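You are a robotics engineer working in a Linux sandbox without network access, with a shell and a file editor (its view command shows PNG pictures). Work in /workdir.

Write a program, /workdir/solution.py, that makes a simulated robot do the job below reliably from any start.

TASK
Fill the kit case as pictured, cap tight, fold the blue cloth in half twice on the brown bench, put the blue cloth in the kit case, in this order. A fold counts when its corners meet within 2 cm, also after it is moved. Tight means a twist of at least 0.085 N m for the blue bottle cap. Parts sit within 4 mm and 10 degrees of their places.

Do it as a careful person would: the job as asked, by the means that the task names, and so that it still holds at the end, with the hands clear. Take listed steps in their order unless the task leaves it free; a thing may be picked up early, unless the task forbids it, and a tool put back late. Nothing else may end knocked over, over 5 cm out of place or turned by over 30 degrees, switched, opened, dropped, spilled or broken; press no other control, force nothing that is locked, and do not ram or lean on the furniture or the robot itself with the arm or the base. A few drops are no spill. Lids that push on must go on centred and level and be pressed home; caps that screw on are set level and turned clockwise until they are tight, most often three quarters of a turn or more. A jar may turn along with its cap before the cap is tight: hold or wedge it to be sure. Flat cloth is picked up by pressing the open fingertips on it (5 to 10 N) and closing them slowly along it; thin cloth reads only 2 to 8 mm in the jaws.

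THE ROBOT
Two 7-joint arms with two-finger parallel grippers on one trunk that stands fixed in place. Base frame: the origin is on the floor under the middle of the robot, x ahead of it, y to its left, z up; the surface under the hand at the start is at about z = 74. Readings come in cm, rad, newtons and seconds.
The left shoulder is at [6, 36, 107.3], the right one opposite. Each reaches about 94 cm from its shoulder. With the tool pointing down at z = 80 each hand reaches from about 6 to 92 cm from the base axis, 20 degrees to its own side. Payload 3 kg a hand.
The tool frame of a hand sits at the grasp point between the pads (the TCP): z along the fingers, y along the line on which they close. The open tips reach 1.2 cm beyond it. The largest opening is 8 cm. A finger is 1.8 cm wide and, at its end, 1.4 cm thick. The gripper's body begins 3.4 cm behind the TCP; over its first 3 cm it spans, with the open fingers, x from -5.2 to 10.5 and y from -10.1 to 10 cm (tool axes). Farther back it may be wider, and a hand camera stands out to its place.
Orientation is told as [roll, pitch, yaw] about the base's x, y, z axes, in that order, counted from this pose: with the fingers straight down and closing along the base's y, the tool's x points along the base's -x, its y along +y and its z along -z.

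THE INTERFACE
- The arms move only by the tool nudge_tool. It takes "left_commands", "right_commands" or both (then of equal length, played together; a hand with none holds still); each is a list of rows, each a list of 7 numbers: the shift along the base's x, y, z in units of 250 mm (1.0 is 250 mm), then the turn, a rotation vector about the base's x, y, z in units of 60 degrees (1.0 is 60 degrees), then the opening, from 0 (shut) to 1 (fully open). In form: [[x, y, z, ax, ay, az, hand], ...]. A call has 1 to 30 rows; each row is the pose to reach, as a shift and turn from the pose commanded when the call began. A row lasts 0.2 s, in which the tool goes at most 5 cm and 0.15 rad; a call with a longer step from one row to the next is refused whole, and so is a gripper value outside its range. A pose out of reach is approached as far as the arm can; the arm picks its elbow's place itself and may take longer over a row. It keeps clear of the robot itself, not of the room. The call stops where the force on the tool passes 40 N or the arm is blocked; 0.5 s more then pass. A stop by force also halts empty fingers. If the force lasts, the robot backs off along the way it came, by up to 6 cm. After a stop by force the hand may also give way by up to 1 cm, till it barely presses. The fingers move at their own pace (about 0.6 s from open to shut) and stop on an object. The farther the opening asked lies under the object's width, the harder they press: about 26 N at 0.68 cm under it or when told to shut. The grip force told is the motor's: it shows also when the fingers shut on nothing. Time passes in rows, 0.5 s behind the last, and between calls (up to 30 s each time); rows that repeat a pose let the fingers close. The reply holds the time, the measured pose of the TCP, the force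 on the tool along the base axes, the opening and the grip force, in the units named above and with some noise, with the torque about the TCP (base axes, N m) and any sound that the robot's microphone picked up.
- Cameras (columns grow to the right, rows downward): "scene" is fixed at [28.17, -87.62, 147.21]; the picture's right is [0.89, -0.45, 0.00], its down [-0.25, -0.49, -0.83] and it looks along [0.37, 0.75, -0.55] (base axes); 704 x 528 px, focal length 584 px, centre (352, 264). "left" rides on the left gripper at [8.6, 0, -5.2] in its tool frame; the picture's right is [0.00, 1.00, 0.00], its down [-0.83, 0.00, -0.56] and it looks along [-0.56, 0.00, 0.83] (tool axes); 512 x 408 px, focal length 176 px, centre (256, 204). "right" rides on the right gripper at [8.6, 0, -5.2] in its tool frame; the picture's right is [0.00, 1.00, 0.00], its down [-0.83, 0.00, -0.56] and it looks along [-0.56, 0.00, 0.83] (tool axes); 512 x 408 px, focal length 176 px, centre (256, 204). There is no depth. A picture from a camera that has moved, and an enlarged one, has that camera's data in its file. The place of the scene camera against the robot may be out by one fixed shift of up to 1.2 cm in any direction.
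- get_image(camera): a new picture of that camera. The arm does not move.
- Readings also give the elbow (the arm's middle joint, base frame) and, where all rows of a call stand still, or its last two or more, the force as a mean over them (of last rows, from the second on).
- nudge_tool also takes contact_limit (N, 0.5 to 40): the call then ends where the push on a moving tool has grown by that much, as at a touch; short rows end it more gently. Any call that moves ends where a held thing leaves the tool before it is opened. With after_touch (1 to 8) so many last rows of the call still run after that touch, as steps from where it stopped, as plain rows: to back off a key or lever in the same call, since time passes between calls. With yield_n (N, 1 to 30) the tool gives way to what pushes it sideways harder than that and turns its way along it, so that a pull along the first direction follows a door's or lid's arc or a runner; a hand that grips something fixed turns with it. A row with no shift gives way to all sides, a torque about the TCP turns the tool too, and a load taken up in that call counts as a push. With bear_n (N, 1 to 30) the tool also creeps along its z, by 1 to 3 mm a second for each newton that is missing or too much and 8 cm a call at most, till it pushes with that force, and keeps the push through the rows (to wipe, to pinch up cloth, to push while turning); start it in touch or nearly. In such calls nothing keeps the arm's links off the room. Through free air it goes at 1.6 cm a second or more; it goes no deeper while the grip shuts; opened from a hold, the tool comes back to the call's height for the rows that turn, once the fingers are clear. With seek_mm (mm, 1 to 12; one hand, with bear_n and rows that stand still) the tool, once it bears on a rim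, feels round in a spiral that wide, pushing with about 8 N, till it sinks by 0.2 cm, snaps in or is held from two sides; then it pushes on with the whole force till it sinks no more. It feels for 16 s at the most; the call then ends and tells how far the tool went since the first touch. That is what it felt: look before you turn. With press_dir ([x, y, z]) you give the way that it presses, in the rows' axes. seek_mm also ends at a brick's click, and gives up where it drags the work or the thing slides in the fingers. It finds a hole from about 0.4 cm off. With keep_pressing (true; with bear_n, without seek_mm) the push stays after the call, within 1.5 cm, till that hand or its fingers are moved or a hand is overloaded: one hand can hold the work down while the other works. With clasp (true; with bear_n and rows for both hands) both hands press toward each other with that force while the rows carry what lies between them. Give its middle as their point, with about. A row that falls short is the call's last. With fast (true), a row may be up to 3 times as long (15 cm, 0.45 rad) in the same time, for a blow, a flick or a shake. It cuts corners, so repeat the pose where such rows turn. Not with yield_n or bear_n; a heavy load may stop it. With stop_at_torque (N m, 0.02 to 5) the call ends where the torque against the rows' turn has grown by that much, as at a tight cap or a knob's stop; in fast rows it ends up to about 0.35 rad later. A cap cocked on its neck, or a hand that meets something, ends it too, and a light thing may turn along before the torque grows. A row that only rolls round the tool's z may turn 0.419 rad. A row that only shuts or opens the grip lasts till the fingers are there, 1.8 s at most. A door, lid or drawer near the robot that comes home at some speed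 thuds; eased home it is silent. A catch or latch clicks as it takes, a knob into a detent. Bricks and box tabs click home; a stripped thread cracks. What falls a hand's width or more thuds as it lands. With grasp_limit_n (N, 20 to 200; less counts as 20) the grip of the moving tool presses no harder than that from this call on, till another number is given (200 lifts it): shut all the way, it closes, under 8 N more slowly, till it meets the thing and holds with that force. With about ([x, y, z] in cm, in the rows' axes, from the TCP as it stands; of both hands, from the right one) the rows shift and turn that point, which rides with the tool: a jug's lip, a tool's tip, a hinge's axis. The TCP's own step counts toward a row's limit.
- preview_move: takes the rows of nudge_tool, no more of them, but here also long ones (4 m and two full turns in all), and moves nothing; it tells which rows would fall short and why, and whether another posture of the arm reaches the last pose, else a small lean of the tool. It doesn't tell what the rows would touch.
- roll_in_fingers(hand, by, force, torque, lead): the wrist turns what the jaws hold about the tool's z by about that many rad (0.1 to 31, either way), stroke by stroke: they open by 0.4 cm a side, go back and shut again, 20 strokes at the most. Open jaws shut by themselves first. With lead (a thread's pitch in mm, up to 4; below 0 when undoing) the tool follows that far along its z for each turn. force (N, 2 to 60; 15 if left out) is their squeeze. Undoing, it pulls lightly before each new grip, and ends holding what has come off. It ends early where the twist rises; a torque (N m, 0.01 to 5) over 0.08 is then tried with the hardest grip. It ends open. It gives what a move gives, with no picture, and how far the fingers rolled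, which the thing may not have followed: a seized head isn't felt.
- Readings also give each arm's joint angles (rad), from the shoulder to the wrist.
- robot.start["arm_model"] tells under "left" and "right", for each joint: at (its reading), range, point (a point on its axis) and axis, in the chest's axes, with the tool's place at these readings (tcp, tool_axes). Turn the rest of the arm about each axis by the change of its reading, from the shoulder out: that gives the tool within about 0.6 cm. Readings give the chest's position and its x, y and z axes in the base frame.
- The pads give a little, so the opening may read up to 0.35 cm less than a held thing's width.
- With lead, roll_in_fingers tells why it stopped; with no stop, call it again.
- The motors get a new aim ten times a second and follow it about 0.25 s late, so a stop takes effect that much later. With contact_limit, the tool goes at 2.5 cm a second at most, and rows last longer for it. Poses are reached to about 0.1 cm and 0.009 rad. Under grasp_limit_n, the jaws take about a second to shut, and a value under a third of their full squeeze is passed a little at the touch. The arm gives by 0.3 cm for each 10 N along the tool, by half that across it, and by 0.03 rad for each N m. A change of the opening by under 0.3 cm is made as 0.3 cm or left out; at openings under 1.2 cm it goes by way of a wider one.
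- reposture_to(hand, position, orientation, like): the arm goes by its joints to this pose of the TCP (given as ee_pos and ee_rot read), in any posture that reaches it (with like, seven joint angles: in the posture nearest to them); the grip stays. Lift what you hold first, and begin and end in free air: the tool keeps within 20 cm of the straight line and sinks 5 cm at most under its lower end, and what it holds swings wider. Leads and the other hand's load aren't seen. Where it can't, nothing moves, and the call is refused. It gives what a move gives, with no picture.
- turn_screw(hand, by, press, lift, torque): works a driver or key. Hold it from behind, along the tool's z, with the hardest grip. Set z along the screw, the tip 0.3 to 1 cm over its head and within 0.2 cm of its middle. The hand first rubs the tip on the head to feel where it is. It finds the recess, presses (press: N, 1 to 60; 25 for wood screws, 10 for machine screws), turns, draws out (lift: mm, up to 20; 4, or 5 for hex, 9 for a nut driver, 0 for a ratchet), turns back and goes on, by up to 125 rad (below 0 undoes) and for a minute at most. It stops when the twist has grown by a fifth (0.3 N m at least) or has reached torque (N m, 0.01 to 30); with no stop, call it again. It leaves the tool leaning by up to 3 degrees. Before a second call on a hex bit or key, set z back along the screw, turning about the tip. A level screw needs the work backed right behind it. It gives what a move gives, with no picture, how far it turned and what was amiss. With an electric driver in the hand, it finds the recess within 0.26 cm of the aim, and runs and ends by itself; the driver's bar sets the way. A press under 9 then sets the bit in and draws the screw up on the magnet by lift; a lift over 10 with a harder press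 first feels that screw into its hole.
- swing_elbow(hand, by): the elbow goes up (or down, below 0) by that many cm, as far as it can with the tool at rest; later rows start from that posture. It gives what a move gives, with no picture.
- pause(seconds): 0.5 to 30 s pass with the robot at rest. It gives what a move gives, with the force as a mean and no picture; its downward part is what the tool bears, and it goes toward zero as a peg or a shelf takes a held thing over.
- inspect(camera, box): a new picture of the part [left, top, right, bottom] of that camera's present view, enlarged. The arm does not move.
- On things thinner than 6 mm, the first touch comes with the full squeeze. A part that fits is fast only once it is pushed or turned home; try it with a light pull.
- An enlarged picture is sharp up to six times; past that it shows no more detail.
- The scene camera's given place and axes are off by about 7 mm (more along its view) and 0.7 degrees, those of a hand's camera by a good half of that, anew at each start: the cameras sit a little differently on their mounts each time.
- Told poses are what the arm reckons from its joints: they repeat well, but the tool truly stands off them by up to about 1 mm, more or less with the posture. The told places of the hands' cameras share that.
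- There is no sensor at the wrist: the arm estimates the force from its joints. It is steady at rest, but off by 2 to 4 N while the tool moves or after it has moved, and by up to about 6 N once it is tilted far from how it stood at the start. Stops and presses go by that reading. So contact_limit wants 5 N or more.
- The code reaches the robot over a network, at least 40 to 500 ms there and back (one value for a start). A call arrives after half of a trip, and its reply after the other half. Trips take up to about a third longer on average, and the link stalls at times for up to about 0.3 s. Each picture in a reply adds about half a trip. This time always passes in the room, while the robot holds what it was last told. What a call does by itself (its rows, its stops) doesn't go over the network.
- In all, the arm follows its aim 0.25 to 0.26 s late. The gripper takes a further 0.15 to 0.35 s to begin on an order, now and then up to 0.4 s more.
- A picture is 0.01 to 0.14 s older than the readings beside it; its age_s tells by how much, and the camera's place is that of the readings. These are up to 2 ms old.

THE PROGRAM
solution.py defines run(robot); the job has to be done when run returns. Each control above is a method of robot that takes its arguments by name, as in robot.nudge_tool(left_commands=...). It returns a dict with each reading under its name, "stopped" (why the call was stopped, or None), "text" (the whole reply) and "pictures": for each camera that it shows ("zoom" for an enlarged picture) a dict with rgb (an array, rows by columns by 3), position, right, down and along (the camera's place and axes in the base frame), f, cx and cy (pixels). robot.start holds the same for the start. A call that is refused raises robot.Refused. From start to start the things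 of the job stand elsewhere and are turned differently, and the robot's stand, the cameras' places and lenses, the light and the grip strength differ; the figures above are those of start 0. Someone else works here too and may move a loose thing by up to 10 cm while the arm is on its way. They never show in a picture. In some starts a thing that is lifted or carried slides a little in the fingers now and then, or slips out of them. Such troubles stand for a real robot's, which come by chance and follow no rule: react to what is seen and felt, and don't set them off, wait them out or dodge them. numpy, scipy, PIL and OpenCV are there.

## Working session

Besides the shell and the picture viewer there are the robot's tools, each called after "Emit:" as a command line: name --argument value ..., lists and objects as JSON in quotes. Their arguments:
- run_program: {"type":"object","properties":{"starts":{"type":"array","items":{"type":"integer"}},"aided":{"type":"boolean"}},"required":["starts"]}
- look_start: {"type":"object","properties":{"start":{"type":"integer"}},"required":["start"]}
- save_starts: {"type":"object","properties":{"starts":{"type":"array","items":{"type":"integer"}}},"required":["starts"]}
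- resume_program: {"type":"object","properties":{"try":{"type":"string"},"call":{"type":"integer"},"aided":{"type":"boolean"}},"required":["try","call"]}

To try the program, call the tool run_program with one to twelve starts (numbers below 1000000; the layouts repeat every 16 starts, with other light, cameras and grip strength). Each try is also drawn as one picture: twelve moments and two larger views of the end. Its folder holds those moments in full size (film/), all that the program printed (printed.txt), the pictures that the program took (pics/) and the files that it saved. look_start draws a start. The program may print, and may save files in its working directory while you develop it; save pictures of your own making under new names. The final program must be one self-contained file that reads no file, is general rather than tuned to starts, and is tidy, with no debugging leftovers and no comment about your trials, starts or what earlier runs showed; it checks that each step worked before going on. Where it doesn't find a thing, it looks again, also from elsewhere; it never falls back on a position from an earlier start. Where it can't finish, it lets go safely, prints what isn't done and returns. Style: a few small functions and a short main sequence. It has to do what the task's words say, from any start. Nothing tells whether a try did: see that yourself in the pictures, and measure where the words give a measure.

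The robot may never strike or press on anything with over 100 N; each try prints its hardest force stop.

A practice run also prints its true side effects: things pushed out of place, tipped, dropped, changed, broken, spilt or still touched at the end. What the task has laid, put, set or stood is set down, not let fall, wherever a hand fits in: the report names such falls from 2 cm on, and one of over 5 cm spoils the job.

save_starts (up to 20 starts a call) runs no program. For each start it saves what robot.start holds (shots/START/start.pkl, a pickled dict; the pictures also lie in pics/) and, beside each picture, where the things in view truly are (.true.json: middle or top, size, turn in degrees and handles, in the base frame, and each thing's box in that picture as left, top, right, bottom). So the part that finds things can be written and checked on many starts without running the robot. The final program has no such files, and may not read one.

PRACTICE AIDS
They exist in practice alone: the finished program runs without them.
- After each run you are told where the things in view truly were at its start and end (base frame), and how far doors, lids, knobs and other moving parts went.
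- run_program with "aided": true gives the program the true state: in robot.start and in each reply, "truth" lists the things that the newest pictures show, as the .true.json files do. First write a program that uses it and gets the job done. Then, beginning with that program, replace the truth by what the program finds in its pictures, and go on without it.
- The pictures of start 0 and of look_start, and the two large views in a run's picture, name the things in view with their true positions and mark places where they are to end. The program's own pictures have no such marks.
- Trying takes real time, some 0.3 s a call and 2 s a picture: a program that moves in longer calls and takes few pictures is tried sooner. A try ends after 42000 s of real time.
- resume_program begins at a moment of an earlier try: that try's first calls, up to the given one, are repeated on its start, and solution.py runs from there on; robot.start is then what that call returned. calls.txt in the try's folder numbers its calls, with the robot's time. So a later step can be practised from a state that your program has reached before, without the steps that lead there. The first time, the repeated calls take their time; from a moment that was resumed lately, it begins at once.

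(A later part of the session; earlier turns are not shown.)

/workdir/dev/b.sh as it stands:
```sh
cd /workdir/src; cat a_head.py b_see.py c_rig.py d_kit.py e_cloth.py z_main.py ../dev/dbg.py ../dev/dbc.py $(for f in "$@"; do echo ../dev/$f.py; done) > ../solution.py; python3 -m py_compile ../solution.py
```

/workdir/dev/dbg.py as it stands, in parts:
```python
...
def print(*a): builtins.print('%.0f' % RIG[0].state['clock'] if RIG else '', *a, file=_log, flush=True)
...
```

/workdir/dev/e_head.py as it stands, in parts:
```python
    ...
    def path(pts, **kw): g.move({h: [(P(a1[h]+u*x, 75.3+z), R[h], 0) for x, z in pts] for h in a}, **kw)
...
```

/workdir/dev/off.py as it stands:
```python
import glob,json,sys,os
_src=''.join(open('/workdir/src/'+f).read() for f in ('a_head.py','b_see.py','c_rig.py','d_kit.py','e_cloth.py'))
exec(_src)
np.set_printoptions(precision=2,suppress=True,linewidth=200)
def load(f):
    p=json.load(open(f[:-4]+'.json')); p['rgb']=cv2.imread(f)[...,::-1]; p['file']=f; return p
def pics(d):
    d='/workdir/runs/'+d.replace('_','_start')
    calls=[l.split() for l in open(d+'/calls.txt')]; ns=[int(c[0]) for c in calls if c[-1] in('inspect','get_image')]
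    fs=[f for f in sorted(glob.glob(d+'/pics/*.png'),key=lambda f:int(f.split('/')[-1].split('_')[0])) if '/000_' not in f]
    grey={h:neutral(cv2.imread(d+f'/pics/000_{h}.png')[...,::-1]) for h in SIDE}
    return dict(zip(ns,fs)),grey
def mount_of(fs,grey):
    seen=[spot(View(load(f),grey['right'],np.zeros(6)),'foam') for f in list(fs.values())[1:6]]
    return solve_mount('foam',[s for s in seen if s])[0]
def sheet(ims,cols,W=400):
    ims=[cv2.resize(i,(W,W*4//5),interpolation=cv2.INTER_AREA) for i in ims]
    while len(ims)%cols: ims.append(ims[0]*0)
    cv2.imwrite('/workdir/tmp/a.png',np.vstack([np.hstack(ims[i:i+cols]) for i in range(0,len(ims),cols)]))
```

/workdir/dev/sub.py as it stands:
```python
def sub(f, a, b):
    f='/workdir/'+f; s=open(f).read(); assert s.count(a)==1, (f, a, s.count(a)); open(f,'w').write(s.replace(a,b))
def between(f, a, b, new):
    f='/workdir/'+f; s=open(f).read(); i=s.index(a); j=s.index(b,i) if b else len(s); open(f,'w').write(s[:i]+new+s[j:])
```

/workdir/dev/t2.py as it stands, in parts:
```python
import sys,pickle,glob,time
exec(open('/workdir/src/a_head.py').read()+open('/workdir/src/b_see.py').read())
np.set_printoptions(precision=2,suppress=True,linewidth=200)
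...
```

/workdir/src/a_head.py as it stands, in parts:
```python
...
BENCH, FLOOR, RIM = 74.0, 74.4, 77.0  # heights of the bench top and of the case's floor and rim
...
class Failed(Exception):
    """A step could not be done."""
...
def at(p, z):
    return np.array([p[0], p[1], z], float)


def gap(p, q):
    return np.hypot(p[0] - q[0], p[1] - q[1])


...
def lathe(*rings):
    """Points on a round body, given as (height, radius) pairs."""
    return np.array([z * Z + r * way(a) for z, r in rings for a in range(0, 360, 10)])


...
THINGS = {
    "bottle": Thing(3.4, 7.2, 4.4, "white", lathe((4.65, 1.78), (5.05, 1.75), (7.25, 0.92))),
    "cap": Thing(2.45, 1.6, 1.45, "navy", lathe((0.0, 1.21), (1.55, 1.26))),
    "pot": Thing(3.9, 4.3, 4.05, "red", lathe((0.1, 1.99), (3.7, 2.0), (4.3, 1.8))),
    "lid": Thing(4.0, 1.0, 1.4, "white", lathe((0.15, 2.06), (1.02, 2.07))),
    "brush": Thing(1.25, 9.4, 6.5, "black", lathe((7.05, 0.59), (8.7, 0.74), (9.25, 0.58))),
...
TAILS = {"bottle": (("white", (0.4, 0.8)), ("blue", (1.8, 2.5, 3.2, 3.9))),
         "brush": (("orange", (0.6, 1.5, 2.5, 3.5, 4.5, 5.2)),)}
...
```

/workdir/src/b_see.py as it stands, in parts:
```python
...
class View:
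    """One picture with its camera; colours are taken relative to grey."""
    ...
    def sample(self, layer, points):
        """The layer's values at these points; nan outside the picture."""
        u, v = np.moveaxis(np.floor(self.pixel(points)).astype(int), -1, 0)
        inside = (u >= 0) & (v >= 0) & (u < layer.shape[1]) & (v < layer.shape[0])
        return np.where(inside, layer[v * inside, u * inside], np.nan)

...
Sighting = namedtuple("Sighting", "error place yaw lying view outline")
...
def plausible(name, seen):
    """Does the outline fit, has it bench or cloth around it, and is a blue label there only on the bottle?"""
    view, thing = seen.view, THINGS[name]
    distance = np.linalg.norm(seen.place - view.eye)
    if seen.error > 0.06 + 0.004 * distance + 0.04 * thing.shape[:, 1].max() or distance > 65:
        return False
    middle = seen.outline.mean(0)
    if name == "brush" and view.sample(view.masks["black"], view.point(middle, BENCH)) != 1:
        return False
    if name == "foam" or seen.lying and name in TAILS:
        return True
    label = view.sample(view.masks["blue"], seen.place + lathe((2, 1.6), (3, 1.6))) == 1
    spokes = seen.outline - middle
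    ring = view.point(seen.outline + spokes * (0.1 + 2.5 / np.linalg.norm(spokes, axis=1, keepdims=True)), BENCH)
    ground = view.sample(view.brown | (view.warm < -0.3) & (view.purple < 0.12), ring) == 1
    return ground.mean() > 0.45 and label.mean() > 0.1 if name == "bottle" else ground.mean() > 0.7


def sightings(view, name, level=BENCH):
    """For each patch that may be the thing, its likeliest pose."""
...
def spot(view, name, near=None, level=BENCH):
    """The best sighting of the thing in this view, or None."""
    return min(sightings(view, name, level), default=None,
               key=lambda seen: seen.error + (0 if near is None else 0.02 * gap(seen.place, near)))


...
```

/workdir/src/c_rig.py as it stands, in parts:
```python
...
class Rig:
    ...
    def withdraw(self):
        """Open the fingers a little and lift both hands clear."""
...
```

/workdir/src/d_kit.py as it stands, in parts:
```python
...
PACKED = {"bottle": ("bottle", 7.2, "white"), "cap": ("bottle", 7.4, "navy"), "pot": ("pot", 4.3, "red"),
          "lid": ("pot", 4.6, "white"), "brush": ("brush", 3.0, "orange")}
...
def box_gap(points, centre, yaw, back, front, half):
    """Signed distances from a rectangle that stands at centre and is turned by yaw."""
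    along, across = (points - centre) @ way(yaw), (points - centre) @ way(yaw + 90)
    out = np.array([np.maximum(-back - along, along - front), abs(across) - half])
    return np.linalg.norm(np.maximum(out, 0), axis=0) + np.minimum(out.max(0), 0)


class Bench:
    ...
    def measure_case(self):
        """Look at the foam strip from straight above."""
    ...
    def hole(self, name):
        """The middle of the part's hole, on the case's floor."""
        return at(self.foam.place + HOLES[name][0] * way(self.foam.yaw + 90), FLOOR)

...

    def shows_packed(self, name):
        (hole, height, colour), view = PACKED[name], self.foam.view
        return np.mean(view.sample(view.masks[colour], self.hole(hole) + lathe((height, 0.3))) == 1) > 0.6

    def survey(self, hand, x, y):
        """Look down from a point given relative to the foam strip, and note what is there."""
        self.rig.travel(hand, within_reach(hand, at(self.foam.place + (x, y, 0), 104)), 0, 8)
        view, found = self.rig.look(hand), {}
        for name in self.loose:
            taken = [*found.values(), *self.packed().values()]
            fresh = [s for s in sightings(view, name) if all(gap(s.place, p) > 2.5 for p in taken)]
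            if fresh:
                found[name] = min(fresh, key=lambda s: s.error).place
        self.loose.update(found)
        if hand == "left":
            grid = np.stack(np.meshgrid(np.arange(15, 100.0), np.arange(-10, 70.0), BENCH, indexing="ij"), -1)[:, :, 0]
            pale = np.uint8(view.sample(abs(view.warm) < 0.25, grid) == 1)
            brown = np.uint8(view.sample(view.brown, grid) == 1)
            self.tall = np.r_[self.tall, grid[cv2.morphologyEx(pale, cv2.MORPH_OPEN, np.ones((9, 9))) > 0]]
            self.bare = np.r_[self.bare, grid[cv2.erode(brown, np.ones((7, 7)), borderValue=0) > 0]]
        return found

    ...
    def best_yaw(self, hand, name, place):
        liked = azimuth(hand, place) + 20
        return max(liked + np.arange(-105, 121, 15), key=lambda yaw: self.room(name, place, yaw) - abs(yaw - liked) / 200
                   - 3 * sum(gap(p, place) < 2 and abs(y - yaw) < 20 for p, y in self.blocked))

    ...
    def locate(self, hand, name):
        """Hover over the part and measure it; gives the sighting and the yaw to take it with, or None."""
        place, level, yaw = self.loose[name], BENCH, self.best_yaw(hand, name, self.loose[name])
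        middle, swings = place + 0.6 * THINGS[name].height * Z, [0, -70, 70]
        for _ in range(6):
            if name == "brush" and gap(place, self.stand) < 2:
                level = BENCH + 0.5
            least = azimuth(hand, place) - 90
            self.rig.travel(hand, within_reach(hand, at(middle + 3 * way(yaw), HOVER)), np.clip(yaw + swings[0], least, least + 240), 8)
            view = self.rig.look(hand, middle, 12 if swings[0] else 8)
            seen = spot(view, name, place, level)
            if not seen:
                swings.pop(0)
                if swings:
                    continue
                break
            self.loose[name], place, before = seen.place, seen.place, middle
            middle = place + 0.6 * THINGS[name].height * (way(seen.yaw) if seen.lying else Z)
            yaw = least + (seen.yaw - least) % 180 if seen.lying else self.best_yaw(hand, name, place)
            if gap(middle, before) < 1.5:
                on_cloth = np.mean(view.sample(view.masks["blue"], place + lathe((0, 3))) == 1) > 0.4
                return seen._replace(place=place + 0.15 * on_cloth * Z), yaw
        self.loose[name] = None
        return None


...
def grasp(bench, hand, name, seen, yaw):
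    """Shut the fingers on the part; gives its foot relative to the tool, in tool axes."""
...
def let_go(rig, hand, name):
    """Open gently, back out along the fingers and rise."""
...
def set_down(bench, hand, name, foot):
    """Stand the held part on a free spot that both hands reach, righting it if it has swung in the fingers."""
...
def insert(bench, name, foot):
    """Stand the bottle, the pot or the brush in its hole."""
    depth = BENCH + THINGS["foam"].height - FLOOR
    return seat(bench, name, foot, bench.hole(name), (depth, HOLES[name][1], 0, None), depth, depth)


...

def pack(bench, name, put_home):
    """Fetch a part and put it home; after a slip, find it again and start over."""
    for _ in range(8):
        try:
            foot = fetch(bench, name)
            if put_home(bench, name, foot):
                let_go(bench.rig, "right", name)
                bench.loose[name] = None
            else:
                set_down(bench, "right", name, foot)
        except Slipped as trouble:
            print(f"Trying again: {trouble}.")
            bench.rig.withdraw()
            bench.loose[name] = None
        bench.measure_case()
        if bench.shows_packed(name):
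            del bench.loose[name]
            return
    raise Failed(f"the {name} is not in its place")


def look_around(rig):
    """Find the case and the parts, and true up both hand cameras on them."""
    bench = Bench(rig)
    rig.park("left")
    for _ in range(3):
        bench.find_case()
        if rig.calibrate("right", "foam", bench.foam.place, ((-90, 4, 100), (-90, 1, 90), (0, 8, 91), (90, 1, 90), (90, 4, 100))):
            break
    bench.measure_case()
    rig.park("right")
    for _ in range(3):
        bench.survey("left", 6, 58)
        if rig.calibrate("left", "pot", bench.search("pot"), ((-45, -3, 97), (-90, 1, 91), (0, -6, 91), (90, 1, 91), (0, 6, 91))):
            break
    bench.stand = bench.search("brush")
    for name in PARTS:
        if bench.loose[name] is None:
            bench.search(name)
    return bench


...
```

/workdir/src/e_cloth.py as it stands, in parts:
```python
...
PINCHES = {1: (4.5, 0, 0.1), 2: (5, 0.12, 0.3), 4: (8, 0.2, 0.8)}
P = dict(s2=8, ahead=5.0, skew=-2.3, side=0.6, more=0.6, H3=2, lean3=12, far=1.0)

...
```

```bash
cd /workdir && for f in $(grep -lE "Trying again|left the tool" runs/0*/log.txt); do grep -E -A2 "Trying again" $f | grep -E "NOT PACKED|search|locate" | head -3 | sed "s|^|${f:5:12} |" | cut -c1-110; done | tail -40
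cat > /tmp/t.py <<'EOF'
import sys; sys.path.insert(0,'/workdir/dev')
from off import *
for r in ('064_9','064_215','064_216','064_224','064_226','064_234','064_209'):
    fs,grey=pics(r); out=None
    for k,f in fs.items():
        p=load(f)
        if abs(p['position'][2]-97.2)>1.5 or p['position'][1]>-15: continue
        v=View(p,grey['right'],np.zeros(6)); s=spot(v,'foam')
        if not s: continue
        lid=at(s.place-0.5*Y,79)+lathe((0,.5),(0,1),(0,1.5)); fl=at(s.place-9*X,74.4)+lathe((0,1),(0,3),(0,4))
        if np.nanmedian(v.sample(v.purple,lid))<.05 and np.nanmedian(v.sample(v.light,lid))>1.3:
            out=[np.nanpercentile(v.sample(L,q),[5,50,95]) for q in (lid,fl) for L in (v.warm,v.purple,v.light)]
    print(r,*out)
EOF
python3 /tmp/t.py
```

```text
035_start215 240 locate #168 right cap [ 0.03 -0.02] 60 
035_start215 334 locate #218 left pot [ 0.05 -0.08] 0 
035_start215 347 locate #230 left pot [ 0.02 -0.08] 0 
051_start19/ 649 locate #330 right brush [ 0.02 -0.03] 60 
051_start19/ 804 locate #432 right brush [ 0.03 -0.02] 60 
051_start3/l 218 search #144 bottle [ 1.23 -2.52]
051_start3/l 226 locate #148 right bottle [ 0.96 -2.53] -76.69115919062904 LYING 103
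051_start3/l 409 locate #233 right bottle [-0.   -0.05] 60 
051_start6/l 289 locate #155 right cap [-0.   -0.07] 45 
062_start215 148   NOT PACKED cap [48.6, 14.6, 74.9] tilt 1 yaw -51.0
062_start3/l 185   NOT PACKED cap [54.2, -4.0, 74.9] tilt 0 yaw 58.0
062_start6/l 154   NOT PACKED cap [38.6, 18.3, 74.8] tilt 0 yaw 108.0
062_start6/l 173 locate #76 right cap [ 0.04 -0.07] 78 
062_start9/l 110   NOT PACKED bottle [56.2, 3.8, 77.7] tilt 0 yaw -159.0
062_start9/l 137 locate #65 right bottle NONE bottle [56.2, 3.8, 77.7] tilt 0 yaw -159.0
064_start209 86   NOT PACKED bottle [56.0, 27.0, 77.6] tilt 0 yaw 79.0
064_start209 106 locate #54 left bottle [-0.03 -0.13] 9 
064_start216 242   NOT PACKED pot [61.5, 24.0, 76.1] tilt 0 yaw 123.0
064_start216 252 locate #127 left pot [-0.15 -0.05] 7 
064_start226 231   NOT PACKED pot [39.0, 20.3, 76.1] tilt 0 yaw -103.0
064_start226 247 locate #136 right pot [ 0.05 -0.02] 79 
064_start226 265   NOT PACKED pot [43.2, 5.2, 76.2] tilt 0 yaw -100.0
064_start228 162   NOT PACKED cap [54.9, 29.1, 74.8] tilt 180 yaw -151.0
064_start228 172 locate #94 left cap [0.06 0.1 ] 87 
064_start228 238   NOT PACKED cap [47.8, 8.4, 74.9] tilt 180 yaw 131.0
064_start229 198   NOT PACKED bottle [47.9, 9.6, 77.7] tilt 0 yaw -158.0
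064_start229 214 locate #115 right bottle [-0.57  0.37] 68 
064_start229 239   NOT PACKED bottle [57.5, -10.4, 77.7] tilt 0 yaw -150.0
064_start236 82   NOT PACKED bottle [64.6, 27.9, 77.6] tilt 0 yaw -18.0
064_start236 94 locate #46 left bottle [ 0.02 -0.08] -32 
064_start236 112   NOT PACKED bottle [61.4, 23.8, 75.7] tilt 90 yaw -37.0
064_start238 555   NOT PACKED pot [62.3, 45.3, 76.1] tilt 0 yaw 173.0
064_start238 569 locate #337 left pot [-0.03 -0.  ] 59 
064_start238 813   NOT PACKED brush [37.9, 7.2, 74.7] tilt 89 yaw -42.0
064_start3/l 104   NOT PACKED bottle [54.7, -11.4, 75.8] tilt 90 yaw 165.0
064_start3/l 118 search #61 bottle [1.18 3.32]
064_start3/l 281   NOT PACKED cap [64.8, 40.5, 74.8] tilt 0 yaw 70.0
064_start9/l 288   NOT PACKED pot [38.5, 24.0, 76.1] tilt 0 yaw -165.0
064_start9/l 306 locate #141 right pot [ 0.04 -0.02] 81 
064_9 [0.03 0.03 0.04] [0.   0.01 0.02] [2.27 2.31 2.35] [0.07 0.07 0.08] [-0.01  0.01  0.02] [2.13 2.29 2.33]
064_215 [0.03 0.04 0.04] [-0.02 -0.01  0.  ] [2.29 2.36 2.45] [0.08 0.09 0.09] [-0.02 -0.02 -0.01] [2.12 2.2  2.25]
064_216 [0.07 0.07 0.08] [-0.03 -0.02 -0.01] [2.28 2.32 2.36] [0.11 0.11 0.12] [-0.04 -0.03 -0.02] [2.13 2.25 2.32]
064_224 [0.03 0.04 0.04] [0.   0.01 0.02] [2.36 2.43 2.5 ] [0.08 0.08 0.08] [-0.   -0.    0.01] [2.3  2.45 2.51]
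064_226 [0.03 0.03 0.04] [-0.03 -0.02 -0.01] [2.38 2.43 2.48] [0.07 0.07 0.08] [-0.03 -0.03 -0.02] [2.3  2.46 2.52]
064_234 [0.04 0.05 0.05] [-0.03 -0.02 -0.02] [2.32 2.39 2.47] [0.09 0.09 0.1 ] [-0.05 -0.04 -0.03] [2.29 2.46 2.57]
064_209 [0.03 0.03 0.03] [-0.    0.    0.01] [2.41 2.48 2.51] [0.07 0.08 0.08] [-0.02 -0.01 -0.  ] [2.1  2.19 2.27]
```

```bash
cd /workdir && cat > /tmp/e.py <<'EOF'
import sys; sys.path.insert(0,'dev')
from sub import *
f='src/d_kit.py'
sub('src/e_cloth.py','more=0.6','more=0.9')
sub('src/b_see.py','''    if name == "foam" or seen.lying and name in TAILS:
        return True
''','''    if name == "foam" or seen.lying and name in TAILS:
        return True
    if seen.place[2] > BENCH and name not in TAILS:
        return seen.error < 0.04 + 0.002 * distance
''')
sub(f,'''    def shows_packed(self, name):''','''    def level(self, name, place):
        """The height of what a loose part rests on at this place: the foam, the case's floor, its block or the bench."""
        for back, height in ((3, BENCH + THINGS["foam"].height), (23.7, FLOOR)):
            if box_gap(place, self.foam.place, self.foam.yaw, back, 3, 10.3) < 0:
                return height
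        return BENCH + 0.5 * (name == "brush" and self.stand is not None and gap(place, self.stand) < 2)

    def shows_packed(self, name):''')
sub(f,'''            fresh = [s for s in sightings(view, name) if all(gap(s.place, p) > 2.5 for p in taken)]
''','''            fresh = [s for level in (BENCH, FLOOR, BENCH + THINGS["foam"].height)[:1 + 2 * (y < 20)] for s in sightings(view, name, level)
                     if self.level(None, s.place) == level and all(gap(s.place, p) > 2.5 for p in taken)]
''')
sub(f,'''        place, level, yaw = self.loose[name], BENCH, self.best_yaw(hand, name, self.loose[name])
''','''        place, yaw = self.loose[name], self.best_yaw(hand, name, self.loose[name])
''')
sub(f,'''            if name == "brush" and gap(place, self.stand) < 2:
                level = BENCH + 0.5
''','')
sub(f,'seen = spot(view, name, place, level)','seen = spot(view, name, place, self.level(name, place))')
between(f,'def pack(bench','def look_around','''def retake(bench, name):
    """Take up a part that has come to its place by a slip, so as to set it properly."""
    jar = PACKED[name][0]
    place = bench.hole(jar) + (name != jar) * (THINGS[jar].height - THINGS[name].height / 2) * Z
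    return grasp(bench, "right", name, Sighting(0, place, 0, False, None, None), bench.foam.yaw + 90)


def pack(bench, name, put_home):
    """Fetch a part and put it home; after a slip, find it again and start over."""
    take = fetch
    for _ in range(10):
        try:
            foot = take(bench, name)
            home = put_home(bench, name, foot)
            if home:
                let_go(bench.rig, "right", name)
                bench.loose[name] = None
            else:
                set_down(bench, "right", name, foot)
        except Slipped as trouble:
            print(f"Trying again: {trouble}.")
            bench.rig.withdraw()
            home, bench.loose[name] = False, None
        bench.measure_case()
        take = retake if bench.shows_packed(name) else fetch
        if home and take is retake:
            del bench.loose[name]
            return
    raise Failed(f"the {name} is not in its place")


''')
EOF
python3 /tmp/e.py; sh dev/b.sh
```

```text
(no output)
```

Emit:
run_program --starts '[3,209,228,229,236,238,256,258,262,263,269,271]' --aided true

```text
start 3: the program ran to its end; ended at 818 s after 415 calls; force stops 0; side effects: none; picture: runs/071_start3/film.png
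truly, at the start (base frame, cm): silver dip bottle middle [39.7, 26.0, 77.6], turned 147.0 degrees; red polish pot middle [69.7, 16.2, 76.2], turned 85.0 degrees; round brush middle [51.9, 34.2, 79.2], turned 119.0 degrees; blue bottle cap middle [64.9, 40.7, 74.8], turned 70.0 degrees; white pot lid middle [40.7, 39.1, 74.5], turned 68.0 degrees; blue cloth middle [57.2, 5.3, 74.0], its own corners [[40.7, 20.2, 74.1], [42.4, -10.1, 74.1], [72.7, -9.0, 74.1], [71.1, 21.2, 74.1]], 100% lying open; brown bench top [64.0, 3.0, 74.0], turned -90.0 degrees; kit case top [46.0, -27.0, 74.4], turned -90.0 degrees; brush block middle [51.9, 34.2, 75.2], turned -61.0 degrees; kit case middle [49.0, -27.0, 75.5], turned -90.0 degrees
truly, at the end (base frame, cm): silver dip bottle middle [59.7, -20.4, 78.0], turned 113.0 degrees; red polish pot middle [59.7, -27.5, 76.5], turned 115.0 degrees; round brush middle [59.6, -34.0, 79.1], turned 114.0 degrees; blue bottle cap middle [59.7, -20.4, 81.0], turned -163.0 degrees; white pot lid middle [59.7, -27.5, 78.5], turned 59.0 degrees; blue cloth middle [46.2, -27.5, 75.3], its own corners [[39.2, -21.6, 74.5], [39.1, -20.1, 75.4], [38.1, -22.5, 75.2], [39.5, -21.5, 74.5]], 23% lying open; brown bench top [64.0, 3.0, 74.0], turned -90.0 degrees; kit case top [46.1, -27.0, 74.4], turned -90.0 degrees; kit case middle [49.1, -27.0, 75.5], turned -90.0 degrees; brush block middle [51.9, 34.2, 75.2], turned -61.0 degrees; care kit leaflet middle [83.7, -9.0, 87.3], turned -94.0 degrees

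start 209: the program ran to its end; ended at 509 s after 226 calls; force stops 0; side effects: none; picture: runs/071_start209/film.png
truly, at the start (base frame, cm): silver dip bottle middle [55.4, 30.1, 77.6], turned 78.0 degrees; red polish pot middle [65.5, 22.0, 76.1], turned 85.0 degrees; round brush middle [71.9, 18.4, 79.2], turned 70.0 degrees; blue bottle cap middle [52.2, 22.5, 74.8], turned 43.0 degrees; white pot lid middle [76.3, 31.2, 74.5], turned -166.0 degrees; blue cloth middle [60.6, -1.2, 74.0], its own corners [[44.3, 13.9, 74.1], [45.5, -16.3, 74.1], [75.9, -15.7, 74.1], [74.7, 14.5, 74.1]], 100% lying open; brown bench top [79.0, -2.0, 74.0], turned -90.0 degrees; kit case top [61.0, -32.0, 74.4], turned -90.0 degrees; kit case middle [64.0, -32.0, 75.5], turned -90.0 degrees; brush block middle [71.9, 18.4, 75.2], turned -110.0 degrees
truly, at the end (base frame, cm): silver dip bottle middle [68.4, 12.4, 75.8], turned 74.0 degrees; red polish pot middle [65.5, 22.0, 76.1], turned 85.0 degrees; round brush middle [71.9, 18.4, 79.2], turned 68.0 degrees; blue bottle cap middle [52.2, 22.5, 74.8], turned 43.0 degrees; white pot lid middle [76.3, 31.2, 74.5], turned -166.0 degrees; blue cloth middle [60.6, -1.2, 74.0], its own corners [[44.4, 13.9, 74.1], [45.5, -16.3, 74.1], [75.9, -15.7, 74.1], [74.7, 14.5, 74.1]], 100% lying open; brown bench top [79.0, -2.0, 74.0], turned -90.0 degrees; kit case top [61.0, -32.0, 74.4], turned -90.0 degrees; kit case middle [64.0, -32.0, 75.5], turned -90.0 degrees; care kit leaflet middle [99.2, -2.8, 87.3], turned -89.0 degrees

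start 228: the program ran to its end; ended at 863 s after 526 calls; force stops 0; side effects: none; picture: runs/071_start228/film.png
truly, at the start (base frame, cm): silver dip bottle middle [42.5, 38.1, 77.6], turned -62.0 degrees; red polish pot middle [51.6, 26.2, 76.1], turned -141.0 degrees; round brush middle [58.8, 34.0, 79.2], turned 97.0 degrees; blue bottle cap middle [57.8, 26.9, 74.8], turned -94.0 degrees; white pot lid middle [41.2, 30.7, 74.5], turned 141.0 degrees; blue cloth middle [49.1, 2.2, 74.0], its own corners [[33.4, 17.9, 74.1], [33.5, -12.4, 74.1], [63.8, -12.9, 74.1], [63.8, 17.4, 74.1]], 100% lying open; brown bench top [64.0, 3.0, 74.0], turned -90.0 degrees; kit case top [46.0, -27.0, 74.4], turned -90.0 degrees; brush block middle [58.8, 34.0, 75.2], turned -83.0 degrees; kit case middle [49.0, -27.0, 75.5], turned -90.0 degrees; care kit leaflet middle [85.5, 14.3, 87.3], turned -95.0 degrees
truly, at the end (base frame, cm): silver dip bottle middle [59.7, -20.5, 78.0], turned -111.0 degrees; red polish pot middle [59.6, -27.6, 76.5], turned -121.0 degrees; round brush middle [59.6, -34.2, 79.1], turned -17.0 degrees; blue bottle cap middle [59.7, -20.5, 81.0], turned 105.0 degrees; white pot lid middle [59.6, -27.6, 78.5], turned 149.0 degrees; blue cloth middle [46.3, -26.4, 75.2], its own corners [[38.8, -19.1, 74.5], [39.7, -19.1, 75.3], [40.0, -20.5, 75.3], [40.0, -19.2, 74.5]], 23% lying open; brown bench top [64.0, 3.0, 74.0], turned -90.0 degrees; kit case top [46.2, -27.1, 74.4], turned -90.0 degrees; kit case middle [49.2, -27.1, 75.5], turned -90.0 degrees; brush block middle [58.8, 33.9, 75.2], turned -83.0 degrees

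start 229: the program ran to its end; ended at 784 s after 437 calls; force stops 0; side effects: none; picture: runs/071_start229/film.png
truly, at the start (base frame, cm): silver dip bottle middle [51.9, 21.6, 77.6], turned 180.0 degrees; red polish pot middle [71.7, 29.1, 76.1], turned -112.0 degrees; round brush middle [54.9, 28.2, 79.2], turned 83.0 degrees; blue bottle cap middle [68.2, 20.0, 74.8], turned -161.0 degrees; white pot lid middle [49.5, 36.3, 74.5], turned -71.0 degrees; blue cloth middle [60.0, -1.9, 74.0], its own corners [[43.7, 13.2, 74.1], [45.0, -17.1, 74.1], [75.3, -16.3, 74.1], [74.1, 13.9, 74.1]], 100% lying open; brown bench top [69.0, -2.0, 74.0], turned -90.0 degrees; kit case top [51.0, -32.0, 74.4], turned -90.0 degrees; kit case middle [54.0, -32.0, 75.5], turned -90.0 degrees; brush block middle [54.9, 28.2, 75.2], turned -97.0 degrees; care kit leaflet middle [88.3, 3.5, 87.3], turned -96.0 degrees
truly, at the end (base frame, cm): silver dip bottle middle [64.5, -25.6, 78.0], turned 147.0 degrees; red polish pot middle [64.5, -32.7, 76.5], turned -117.0 degrees; round brush middle [64.5, -39.1, 79.1], turned 85.0 degrees; blue bottle cap middle [64.5, -25.6, 81.0], turned -52.0 degrees; white pot lid middle [64.5, -32.7, 78.5], turned -50.0 degrees; blue cloth middle [51.4, -31.7, 75.2], its own corners [[43.7, -25.0, 74.5], [44.2, -24.9, 75.4], [44.5, -26.2, 75.3], [44.6, -25.1, 74.5]], 22% lying open; brown bench top [69.0, -2.0, 74.0], turned -90.0 degrees; kit case top [51.1, -32.0, 74.4], turned -90.0 degrees; kit case middle [54.1, -32.1, 75.5], turned -90.0 degrees; brush block middle [54.9, 28.2, 75.2], turned -97.0 degrees

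start 236: the program ran to its end; ended at 692 s after 354 calls; force stops 0; side effects: none; picture: runs/071_start236/film.png
truly, at the start (base frame, cm): silver dip bottle middle [64.6, 27.9, 77.6], turned -18.0 degrees; red polish pot middle [48.7, 21.5, 76.1], turned 161.0 degrees; round brush middle [70.7, 20.5, 79.2], turned 67.0 degrees; blue bottle cap middle [58.5, 32.6, 74.8], turned -101.0 degrees; white pot lid middle [44.9, 28.4, 74.5], turned -148.0 degrees; blue cloth middle [49.7, -7.0, 74.0], its own corners [[31.3, 5.4, 74.1], [37.2, -24.3, 74.1], [67.1, -18.9, 74.1], [61.2, 10.8, 74.1]], 100% lying open; brown bench top [64.0, -7.0, 74.0], turned -90.0 degrees; kit case top [46.0, -37.0, 74.4], turned -90.0 degrees; brush block middle [70.7, 20.5, 75.2], turned -113.0 degrees; kit case middle [49.0, -37.0, 75.5], turned -90.0 degrees; care kit leaflet middle [84.4, -12.3, 87.3], turned -87.0 degrees
truly, at the end (base frame, cm): silver dip bottle middle [59.7, -30.4, 78.0], turned -45.0 degrees; red polish pot middle [59.6, -37.7, 76.5], turned 177.0 degrees; round brush middle [59.5, -44.0, 79.1], turned 74.0 degrees; blue bottle cap middle [59.7, -30.4, 81.0], turned 56.0 degrees; white pot lid middle [59.6, -37.7, 78.5], turned -139.0 degrees; blue cloth middle [46.2, -36.7, 75.2], its own corners [[38.9, -29.5, 74.5], [39.9, -29.1, 75.3], [40.0, -30.6, 75.2], [39.7, -29.5, 74.5]], 23% lying open; brown bench top [64.0, -7.0, 74.0], turned -90.0 degrees; kit case top [46.1, -37.0, 74.4], turned -90.0 degrees; kit case middle [49.1, -37.0, 75.5], turned -90.0 degrees; care kit leaflet middle [84.4, -12.3, 87.3], turned -87.0 degrees

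start 238: the program ran to its end; ended at 703 s after 343 calls; force stops 0; side effects: none; picture: runs/071_start238/film.png
truly, at the start (base frame, cm): silver dip bottle middle [62.8, 29.0, 77.6], turned -15.0 degrees; red polish pot middle [58.5, 36.8, 76.1], turned 176.0 degrees; round brush middle [51.1, 27.1, 79.2], turned 98.0 degrees; blue bottle cap middle [31.4, 29.9, 74.8], turned -59.0 degrees; white pot lid middle [40.1, 24.7, 74.5], turned -43.0 degrees; blue cloth middle [43.3, 0.8, 74.0], its own corners [[28.4, 17.2, 74.1], [27.0, -13.0, 74.1], [57.3, -15.0, 74.1], [58.7, 15.2, 74.1]], 100% lying open; brown bench top [54.0, -2.0, 74.0], turned -90.0 degrees; kit case top [36.0, -32.0, 74.4], turned -90.0 degrees; care kit leaflet middle [70.1, -4.0, 87.3], turned -90.0 degrees; brush block middle [51.1, 27.1, 75.2], turned -82.0 degrees; kit case middle [39.0, -32.0, 75.5], turned -90.0 degrees
truly, at the end (base frame, cm): silver dip bottle middle [49.7, -25.4, 78.0], turned -34.0 degrees; red polish pot middle [49.5, -32.4, 76.5], turned 142.0 degrees; round brush middle [49.6, -39.0, 79.1], turned 80.0 degrees; blue bottle cap middle [49.7, -25.4, 81.0], turned 79.0 degrees; white pot lid middle [49.5, -32.4, 78.5], turned -64.0 degrees; blue cloth middle [36.5, -32.0, 75.3], its own corners [[29.6, -24.8, 74.6], [29.2, -25.1, 75.0], [29.2, -26.2, 75.1], [29.6, -25.1, 74.5]], 24% lying open; brown bench top [54.0, -2.0, 74.0], turned -90.0 degrees; kit case top [36.1, -32.0, 74.4], turned -90.0 degrees; kit case middle [39.1, -32.0, 75.5], turned -90.0 degrees; brush block middle [51.1, 27.1, 75.2], turned -82.0 degrees; care kit leaflet middle [70.1, -4.0, 87.3], turned -90.0 degrees

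start 256: the program ran to its end; ended at 841 s after 404 calls; force stops 0; side effects: none; picture: runs/071_start256/film.png
truly, at the start (base frame, cm): silver dip bottle middle [71.6, 45.4, 77.6], turned 162.0 degrees; red polish pot middle [42.6, 40.7, 76.1], turned 57.0 degrees; round brush middle [70.7, 36.8, 79.2], turned 89.0 degrees; blue bottle cap middle [42.3, 31.1, 74.8], turned 29.0 degrees; white pot lid middle [52.6, 33.1, 74.5], turned 79.0 degrees; blue cloth middle [51.8, 6.5, 74.0], its own corners [[35.5, 21.6, 74.1], [36.8, -8.7, 74.1], [67.1, -8.0, 74.1], [65.9, 22.2, 74.1]], 100% lying open; brown bench top [64.0, 8.0, 74.0], turned -90.0 degrees; kit case top [46.0, -22.0, 74.4], turned -90.0 degrees; kit case middle [49.0, -22.0, 75.5], turned -90.0 degrees; care kit leaflet middle [84.4, -3.9, 87.3], turned -85.0 degrees
truly, at the end (base frame, cm): silver dip bottle middle [59.7, -15.6, 78.0], turned -85.0 degrees; red polish pot middle [59.6, -22.7, 76.5], turned 42.0 degrees; round brush middle [59.5, -29.2, 79.1], turned 79.0 degrees; blue bottle cap middle [59.7, -15.6, 81.0], turned -87.0 degrees; white pot lid middle [59.6, -22.7, 78.5], turned 68.0 degrees; blue cloth middle [46.3, -23.0, 75.4], its own corners [[39.1, -16.7, 75.0], [39.6, -15.3, 75.4], [39.5, -16.5, 75.2], [39.5, -16.9, 74.5]], 23% lying open; brown bench top [64.0, 8.0, 74.0], turned -90.0 degrees; kit case top [46.1, -22.1, 74.4], turned -90.0 degrees; kit case middle [49.1, -22.1, 75.5], turned -90.0 degrees; care kit leaflet middle [84.4, -3.9, 87.3], turned -85.0 degrees; brush block middle [70.7, 36.8, 75.2], turned -91.0 degrees

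start 258: the program ran to its end; ended at 601 s after 312 calls; force stops 1, the hardest at 40 N; side effects: none; picture: runs/071_start258/film.png
truly, at the start (base frame, cm): silver dip bottle middle [42.5, 35.9, 77.6], turned 15.0 degrees; red polish pot middle [39.1, 20.5, 76.1], turned -105.0 degrees; round brush middle [58.3, 29.7, 79.2], turned 72.0 degrees; blue bottle cap middle [45.2, 17.8, 74.8], turned 147.0 degrees; white pot lid middle [51.2, 25.2, 74.5], turned -174.0 degrees; blue cloth middle [47.2, -3.1, 74.0], its own corners [[30.1, 11.1, 74.1], [33.0, -19.0, 74.1], [63.3, -16.7, 74.1], [60.4, 13.4, 74.1]], 100% lying open; brown bench top [59.0, -2.0, 74.0], turned -90.0 degrees; kit case top [41.0, -32.0, 74.4], turned -90.0 degrees; brush block middle [58.3, 29.7, 75.2], turned -108.0 degrees; kit case middle [44.0, -32.0, 75.5], turned -90.0 degrees; care kit leaflet middle [77.0, 8.0, 87.3], turned -101.0 degrees
truly, at the end (base frame, cm): silver dip bottle middle [54.7, -25.4, 78.0], turned 7.0 degrees; red polish pot middle [54.6, -32.6, 76.5], turned -95.0 degrees; round brush middle [54.6, -39.0, 79.1], turned 66.0 degrees; blue bottle cap middle [54.7, -25.4, 81.2], turned 33.0 degrees; white pot lid middle [54.6, -32.6, 78.5], turned -142.0 degrees; blue cloth middle [41.4, -32.3, 75.3], its own corners [[34.0, -26.2, 74.6], [34.4, -24.7, 75.3], [34.8, -25.8, 75.1], [34.9, -26.1, 74.5]], 23% lying open; brown bench top [59.0, -2.0, 74.0], turned -90.0 degrees; kit case top [41.2, -32.0, 74.4], turned -90.0 degrees; kit case middle [44.2, -32.0, 75.5], turned -90.0 degrees; brush block middle [58.3, 29.7, 75.2], turned -108.0 degrees

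start 262: the program ran to its end; ended at 673 s after 347 calls; force stops 1, the hardest at 40 N; side effects: none; picture: runs/071_start262/film.png
truly, at the start (base frame, cm): silver dip bottle middle [42.4, 17.3, 77.6], turned 95.0 degrees; red polish pot middle [47.6, 25.9, 76.1], turned 19.0 degrees; round brush middle [65.8, 28.8, 79.2], turned 113.0 degrees; blue bottle cap middle [33.7, 19.5, 74.8], turned 112.0 degrees; white pot lid middle [74.7, 17.6, 74.5], turned -156.0 degrees; blue cloth middle [42.4, -1.1, 74.0], its own corners [[26.3, 14.2, 74.1], [27.2, -16.0, 74.1], [57.5, -15.8, 74.1], [56.7, 14.5, 74.1]], 100% lying open; brown bench top [59.0, -2.0, 74.0], turned -90.0 degrees; kit case top [41.0, -32.0, 74.4], turned -90.0 degrees; brush block middle [65.8, 28.8, 75.2], turned -67.0 degrees; care kit leaflet middle [77.3, -9.7, 87.3], turned -85.0 degrees; kit case middle [44.0, -32.0, 75.5], turned -90.0 degrees
truly, at the end (base frame, cm): silver dip bottle middle [54.7, -25.5, 78.0], turned 89.0 degrees; red polish pot middle [54.6, -32.6, 76.5], turned 31.0 degrees; round brush middle [54.6, -39.0, 79.1], turned 105.0 degrees; blue bottle cap middle [54.7, -25.5, 81.0], turned -105.0 degrees; white pot lid middle [54.6, -32.6, 78.5], turned -49.0 degrees; blue cloth middle [41.1, -32.8, 75.2], its own corners [[33.7, -26.3, 74.6], [34.2, -24.9, 75.4], [34.5, -26.2, 75.1], [34.2, -26.5, 74.5]], 24% lying open; brown bench top [59.0, -2.0, 74.0], turned -90.0 degrees; kit case top [41.1, -32.0, 74.4], turned -90.0 degrees; kit case middle [44.1, -32.0, 75.5], turned -90.0 degrees; care kit leaflet middle [78.3, -10.8, 87.3], turned -89.0 degrees; brush block middle [65.8, 28.8, 75.2], turned -67.0 degrees

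start 263: the program ran to its end; ended at 597 s after 327 calls; force stops 0; side effects: none; picture: runs/071_start263/film.png
truly, at the start (base frame, cm): silver dip bottle middle [37.9, 48.3, 77.6], turned 138.0 degrees; red polish pot middle [33.7, 35.4, 76.1], turned 39.0 degrees; round brush middle [59.0, 23.6, 79.2], turned 81.0 degrees; blue bottle cap middle [48.4, 21.5, 74.8], turned -63.0 degrees; white pot lid middle [31.5, 24.7, 74.5], turned -101.0 degrees; blue cloth middle [36.0, 3.5, 74.0], its own corners [[19.8, 18.6, 74.1], [20.9, -11.6, 74.1], [51.3, -11.0, 74.1], [50.1, 19.2, 74.1]], 100% lying open; brown bench top [54.0, 3.0, 74.0], turned -90.0 degrees; kit case top [36.0, -27.0, 74.4], turned -90.0 degrees; care kit leaflet middle [76.8, -5.4, 87.3], turned -91.0 degrees; brush block middle [59.0, 23.6, 75.2], turned -99.0 degrees; kit case middle [39.0, -27.0, 75.5], turned -90.0 degrees
truly, at the end (base frame, cm): silver dip bottle middle [49.7, -20.4, 78.0], turned 76.0 degrees; red polish pot middle [49.6, -27.5, 76.5], turned 40.0 degrees; round brush middle [49.6, -34.1, 79.1], turned 76.0 degrees; blue bottle cap middle [49.7, -20.4, 81.0], turned 108.0 degrees; white pot lid middle [49.6, -27.5, 78.5], turned -99.0 degrees; blue cloth middle [36.1, -28.1, 75.3], its own corners [[28.2, -22.0, 74.6], [28.4, -22.3, 75.2], [29.2, -22.0, 75.0], [28.9, -22.1, 74.5]], 21% lying open; brown bench top [54.0, 3.0, 74.0], turned -90.0 degrees; kit case top [36.1, -27.1, 74.4], turned -90.0 degrees; kit case middle [39.1, -27.1, 75.5], turned -90.0 degrees; care kit leaflet middle [76.8, -5.4, 87.3], turned -91.0 degrees

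start 269: the program ran to its end; ended at 623 s after 336 calls; force stops 0; side effects: none; picture: runs/071_start269/film.png
truly, at the start (base frame, cm): silver dip bottle middle [49.0, 33.4, 77.6], turned 43.0 degrees; red polish pot middle [53.9, 23.8, 76.1], turned -135.0 degrees; round brush middle [63.9, 19.2, 79.2], turned 95.0 degrees; blue bottle cap middle [47.2, 21.2, 74.8], turned 39.0 degrees; white pot lid middle [64.5, 34.8, 74.5], turned 169.0 degrees; blue cloth middle [57.0, -3.2, 74.0], its own corners [[39.2, 10.2, 74.1], [43.6, -19.8, 74.1], [73.7, -16.0, 74.1], [69.4, 13.9, 74.1]], 100% lying open; brown bench top [69.0, -2.0, 74.0], turned -90.0 degrees; kit case top [51.0, -32.0, 74.4], turned -90.0 degrees; kit case middle [54.0, -32.0, 75.5], turned -90.0 degrees; brush block middle [63.9, 19.2, 75.2], turned -85.0 degrees; care kit leaflet middle [88.5, 1.6, 87.3], turned -79.0 degrees
truly, at the end (base frame, cm): silver dip bottle middle [64.6, -25.4, 78.0], turned -3.0 degrees; red polish pot middle [64.6, -32.6, 76.5], turned -130.0 degrees; round brush middle [64.6, -39.0, 79.1], turned 105.0 degrees; blue bottle cap middle [64.6, -25.4, 81.0], turned -124.0 degrees; white pot lid middle [64.6, -32.6, 78.5], turned 163.0 degrees; blue cloth middle [51.5, -32.3, 75.1], its own corners [[44.1, -25.2, 74.7], [44.6, -25.1, 75.2], [44.3, -26.7, 75.2], [45.1, -25.1, 74.5]], 24% lying open; brown bench top [69.0, -2.0, 74.0], turned -90.0 degrees; kit case top [51.2, -31.9, 74.4], turned -90.0 degrees; kit case middle [54.2, -31.9, 75.5], turned -90.0 degrees

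start 271: the program ran to its end; ended at 764 s after 359 calls; force stops 0; side effects: none; picture: runs/071_start271/film.png
truly, at the start (base frame, cm): silver dip bottle middle [58.3, 35.1, 77.6], turned 6.0 degrees; red polish pot middle [40.8, 33.1, 76.1], turned 111.0 degrees; round brush middle [58.0, 19.9, 79.2], turned 88.0 degrees; blue bottle cap middle [33.4, 16.9, 74.8], turned -130.0 degrees; white pot lid middle [25.6, 20.6, 74.5], turned 136.0 degrees; blue cloth middle [41.8, -2.0, 74.0], its own corners [[24.9, 12.4, 74.1], [27.4, -17.7, 74.1], [57.7, -15.8, 74.1], [55.2, 14.3, 74.1]], 100% lying open; brown bench top [54.0, -2.0, 74.0], turned -90.0 degrees; kit case top [36.0, -32.0, 74.4], turned -90.0 degrees; care kit leaflet middle [73.2, -14.8, 87.3], turned -95.0 degrees; brush block middle [58.0, 19.9, 75.2], turned -92.0 degrees; kit case middle [39.0, -32.0, 75.5], turned -90.0 degrees
truly, at the end (base frame, cm): silver dip bottle middle [49.6, -25.5, 78.0], turned 100.0 degrees; red polish pot middle [49.4, -32.7, 76.5], turned 99.0 degrees; round brush middle [49.6, -39.1, 79.1], turned 76.0 degrees; blue bottle cap middle [49.6, -25.5, 81.0], turned 149.0 degrees; white pot lid middle [49.4, -32.7, 78.5], turned 136.0 degrees; blue cloth middle [36.3, -32.0, 75.1], its own corners [[28.8, -24.7, 74.5], [29.7, -24.7, 75.3], [29.4, -26.1, 75.2], [29.9, -24.7, 74.5]], 24% lying open; brown bench top [54.0, -2.0, 74.0], turned -90.0 degrees; kit case top [36.1, -32.0, 74.4], turned -90.0 degrees; kit case middle [39.1, -32.0, 75.5], turned -90.0 degrees; care kit leaflet middle [73.2, -14.8, 87.3], turned -95.0 degrees
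```

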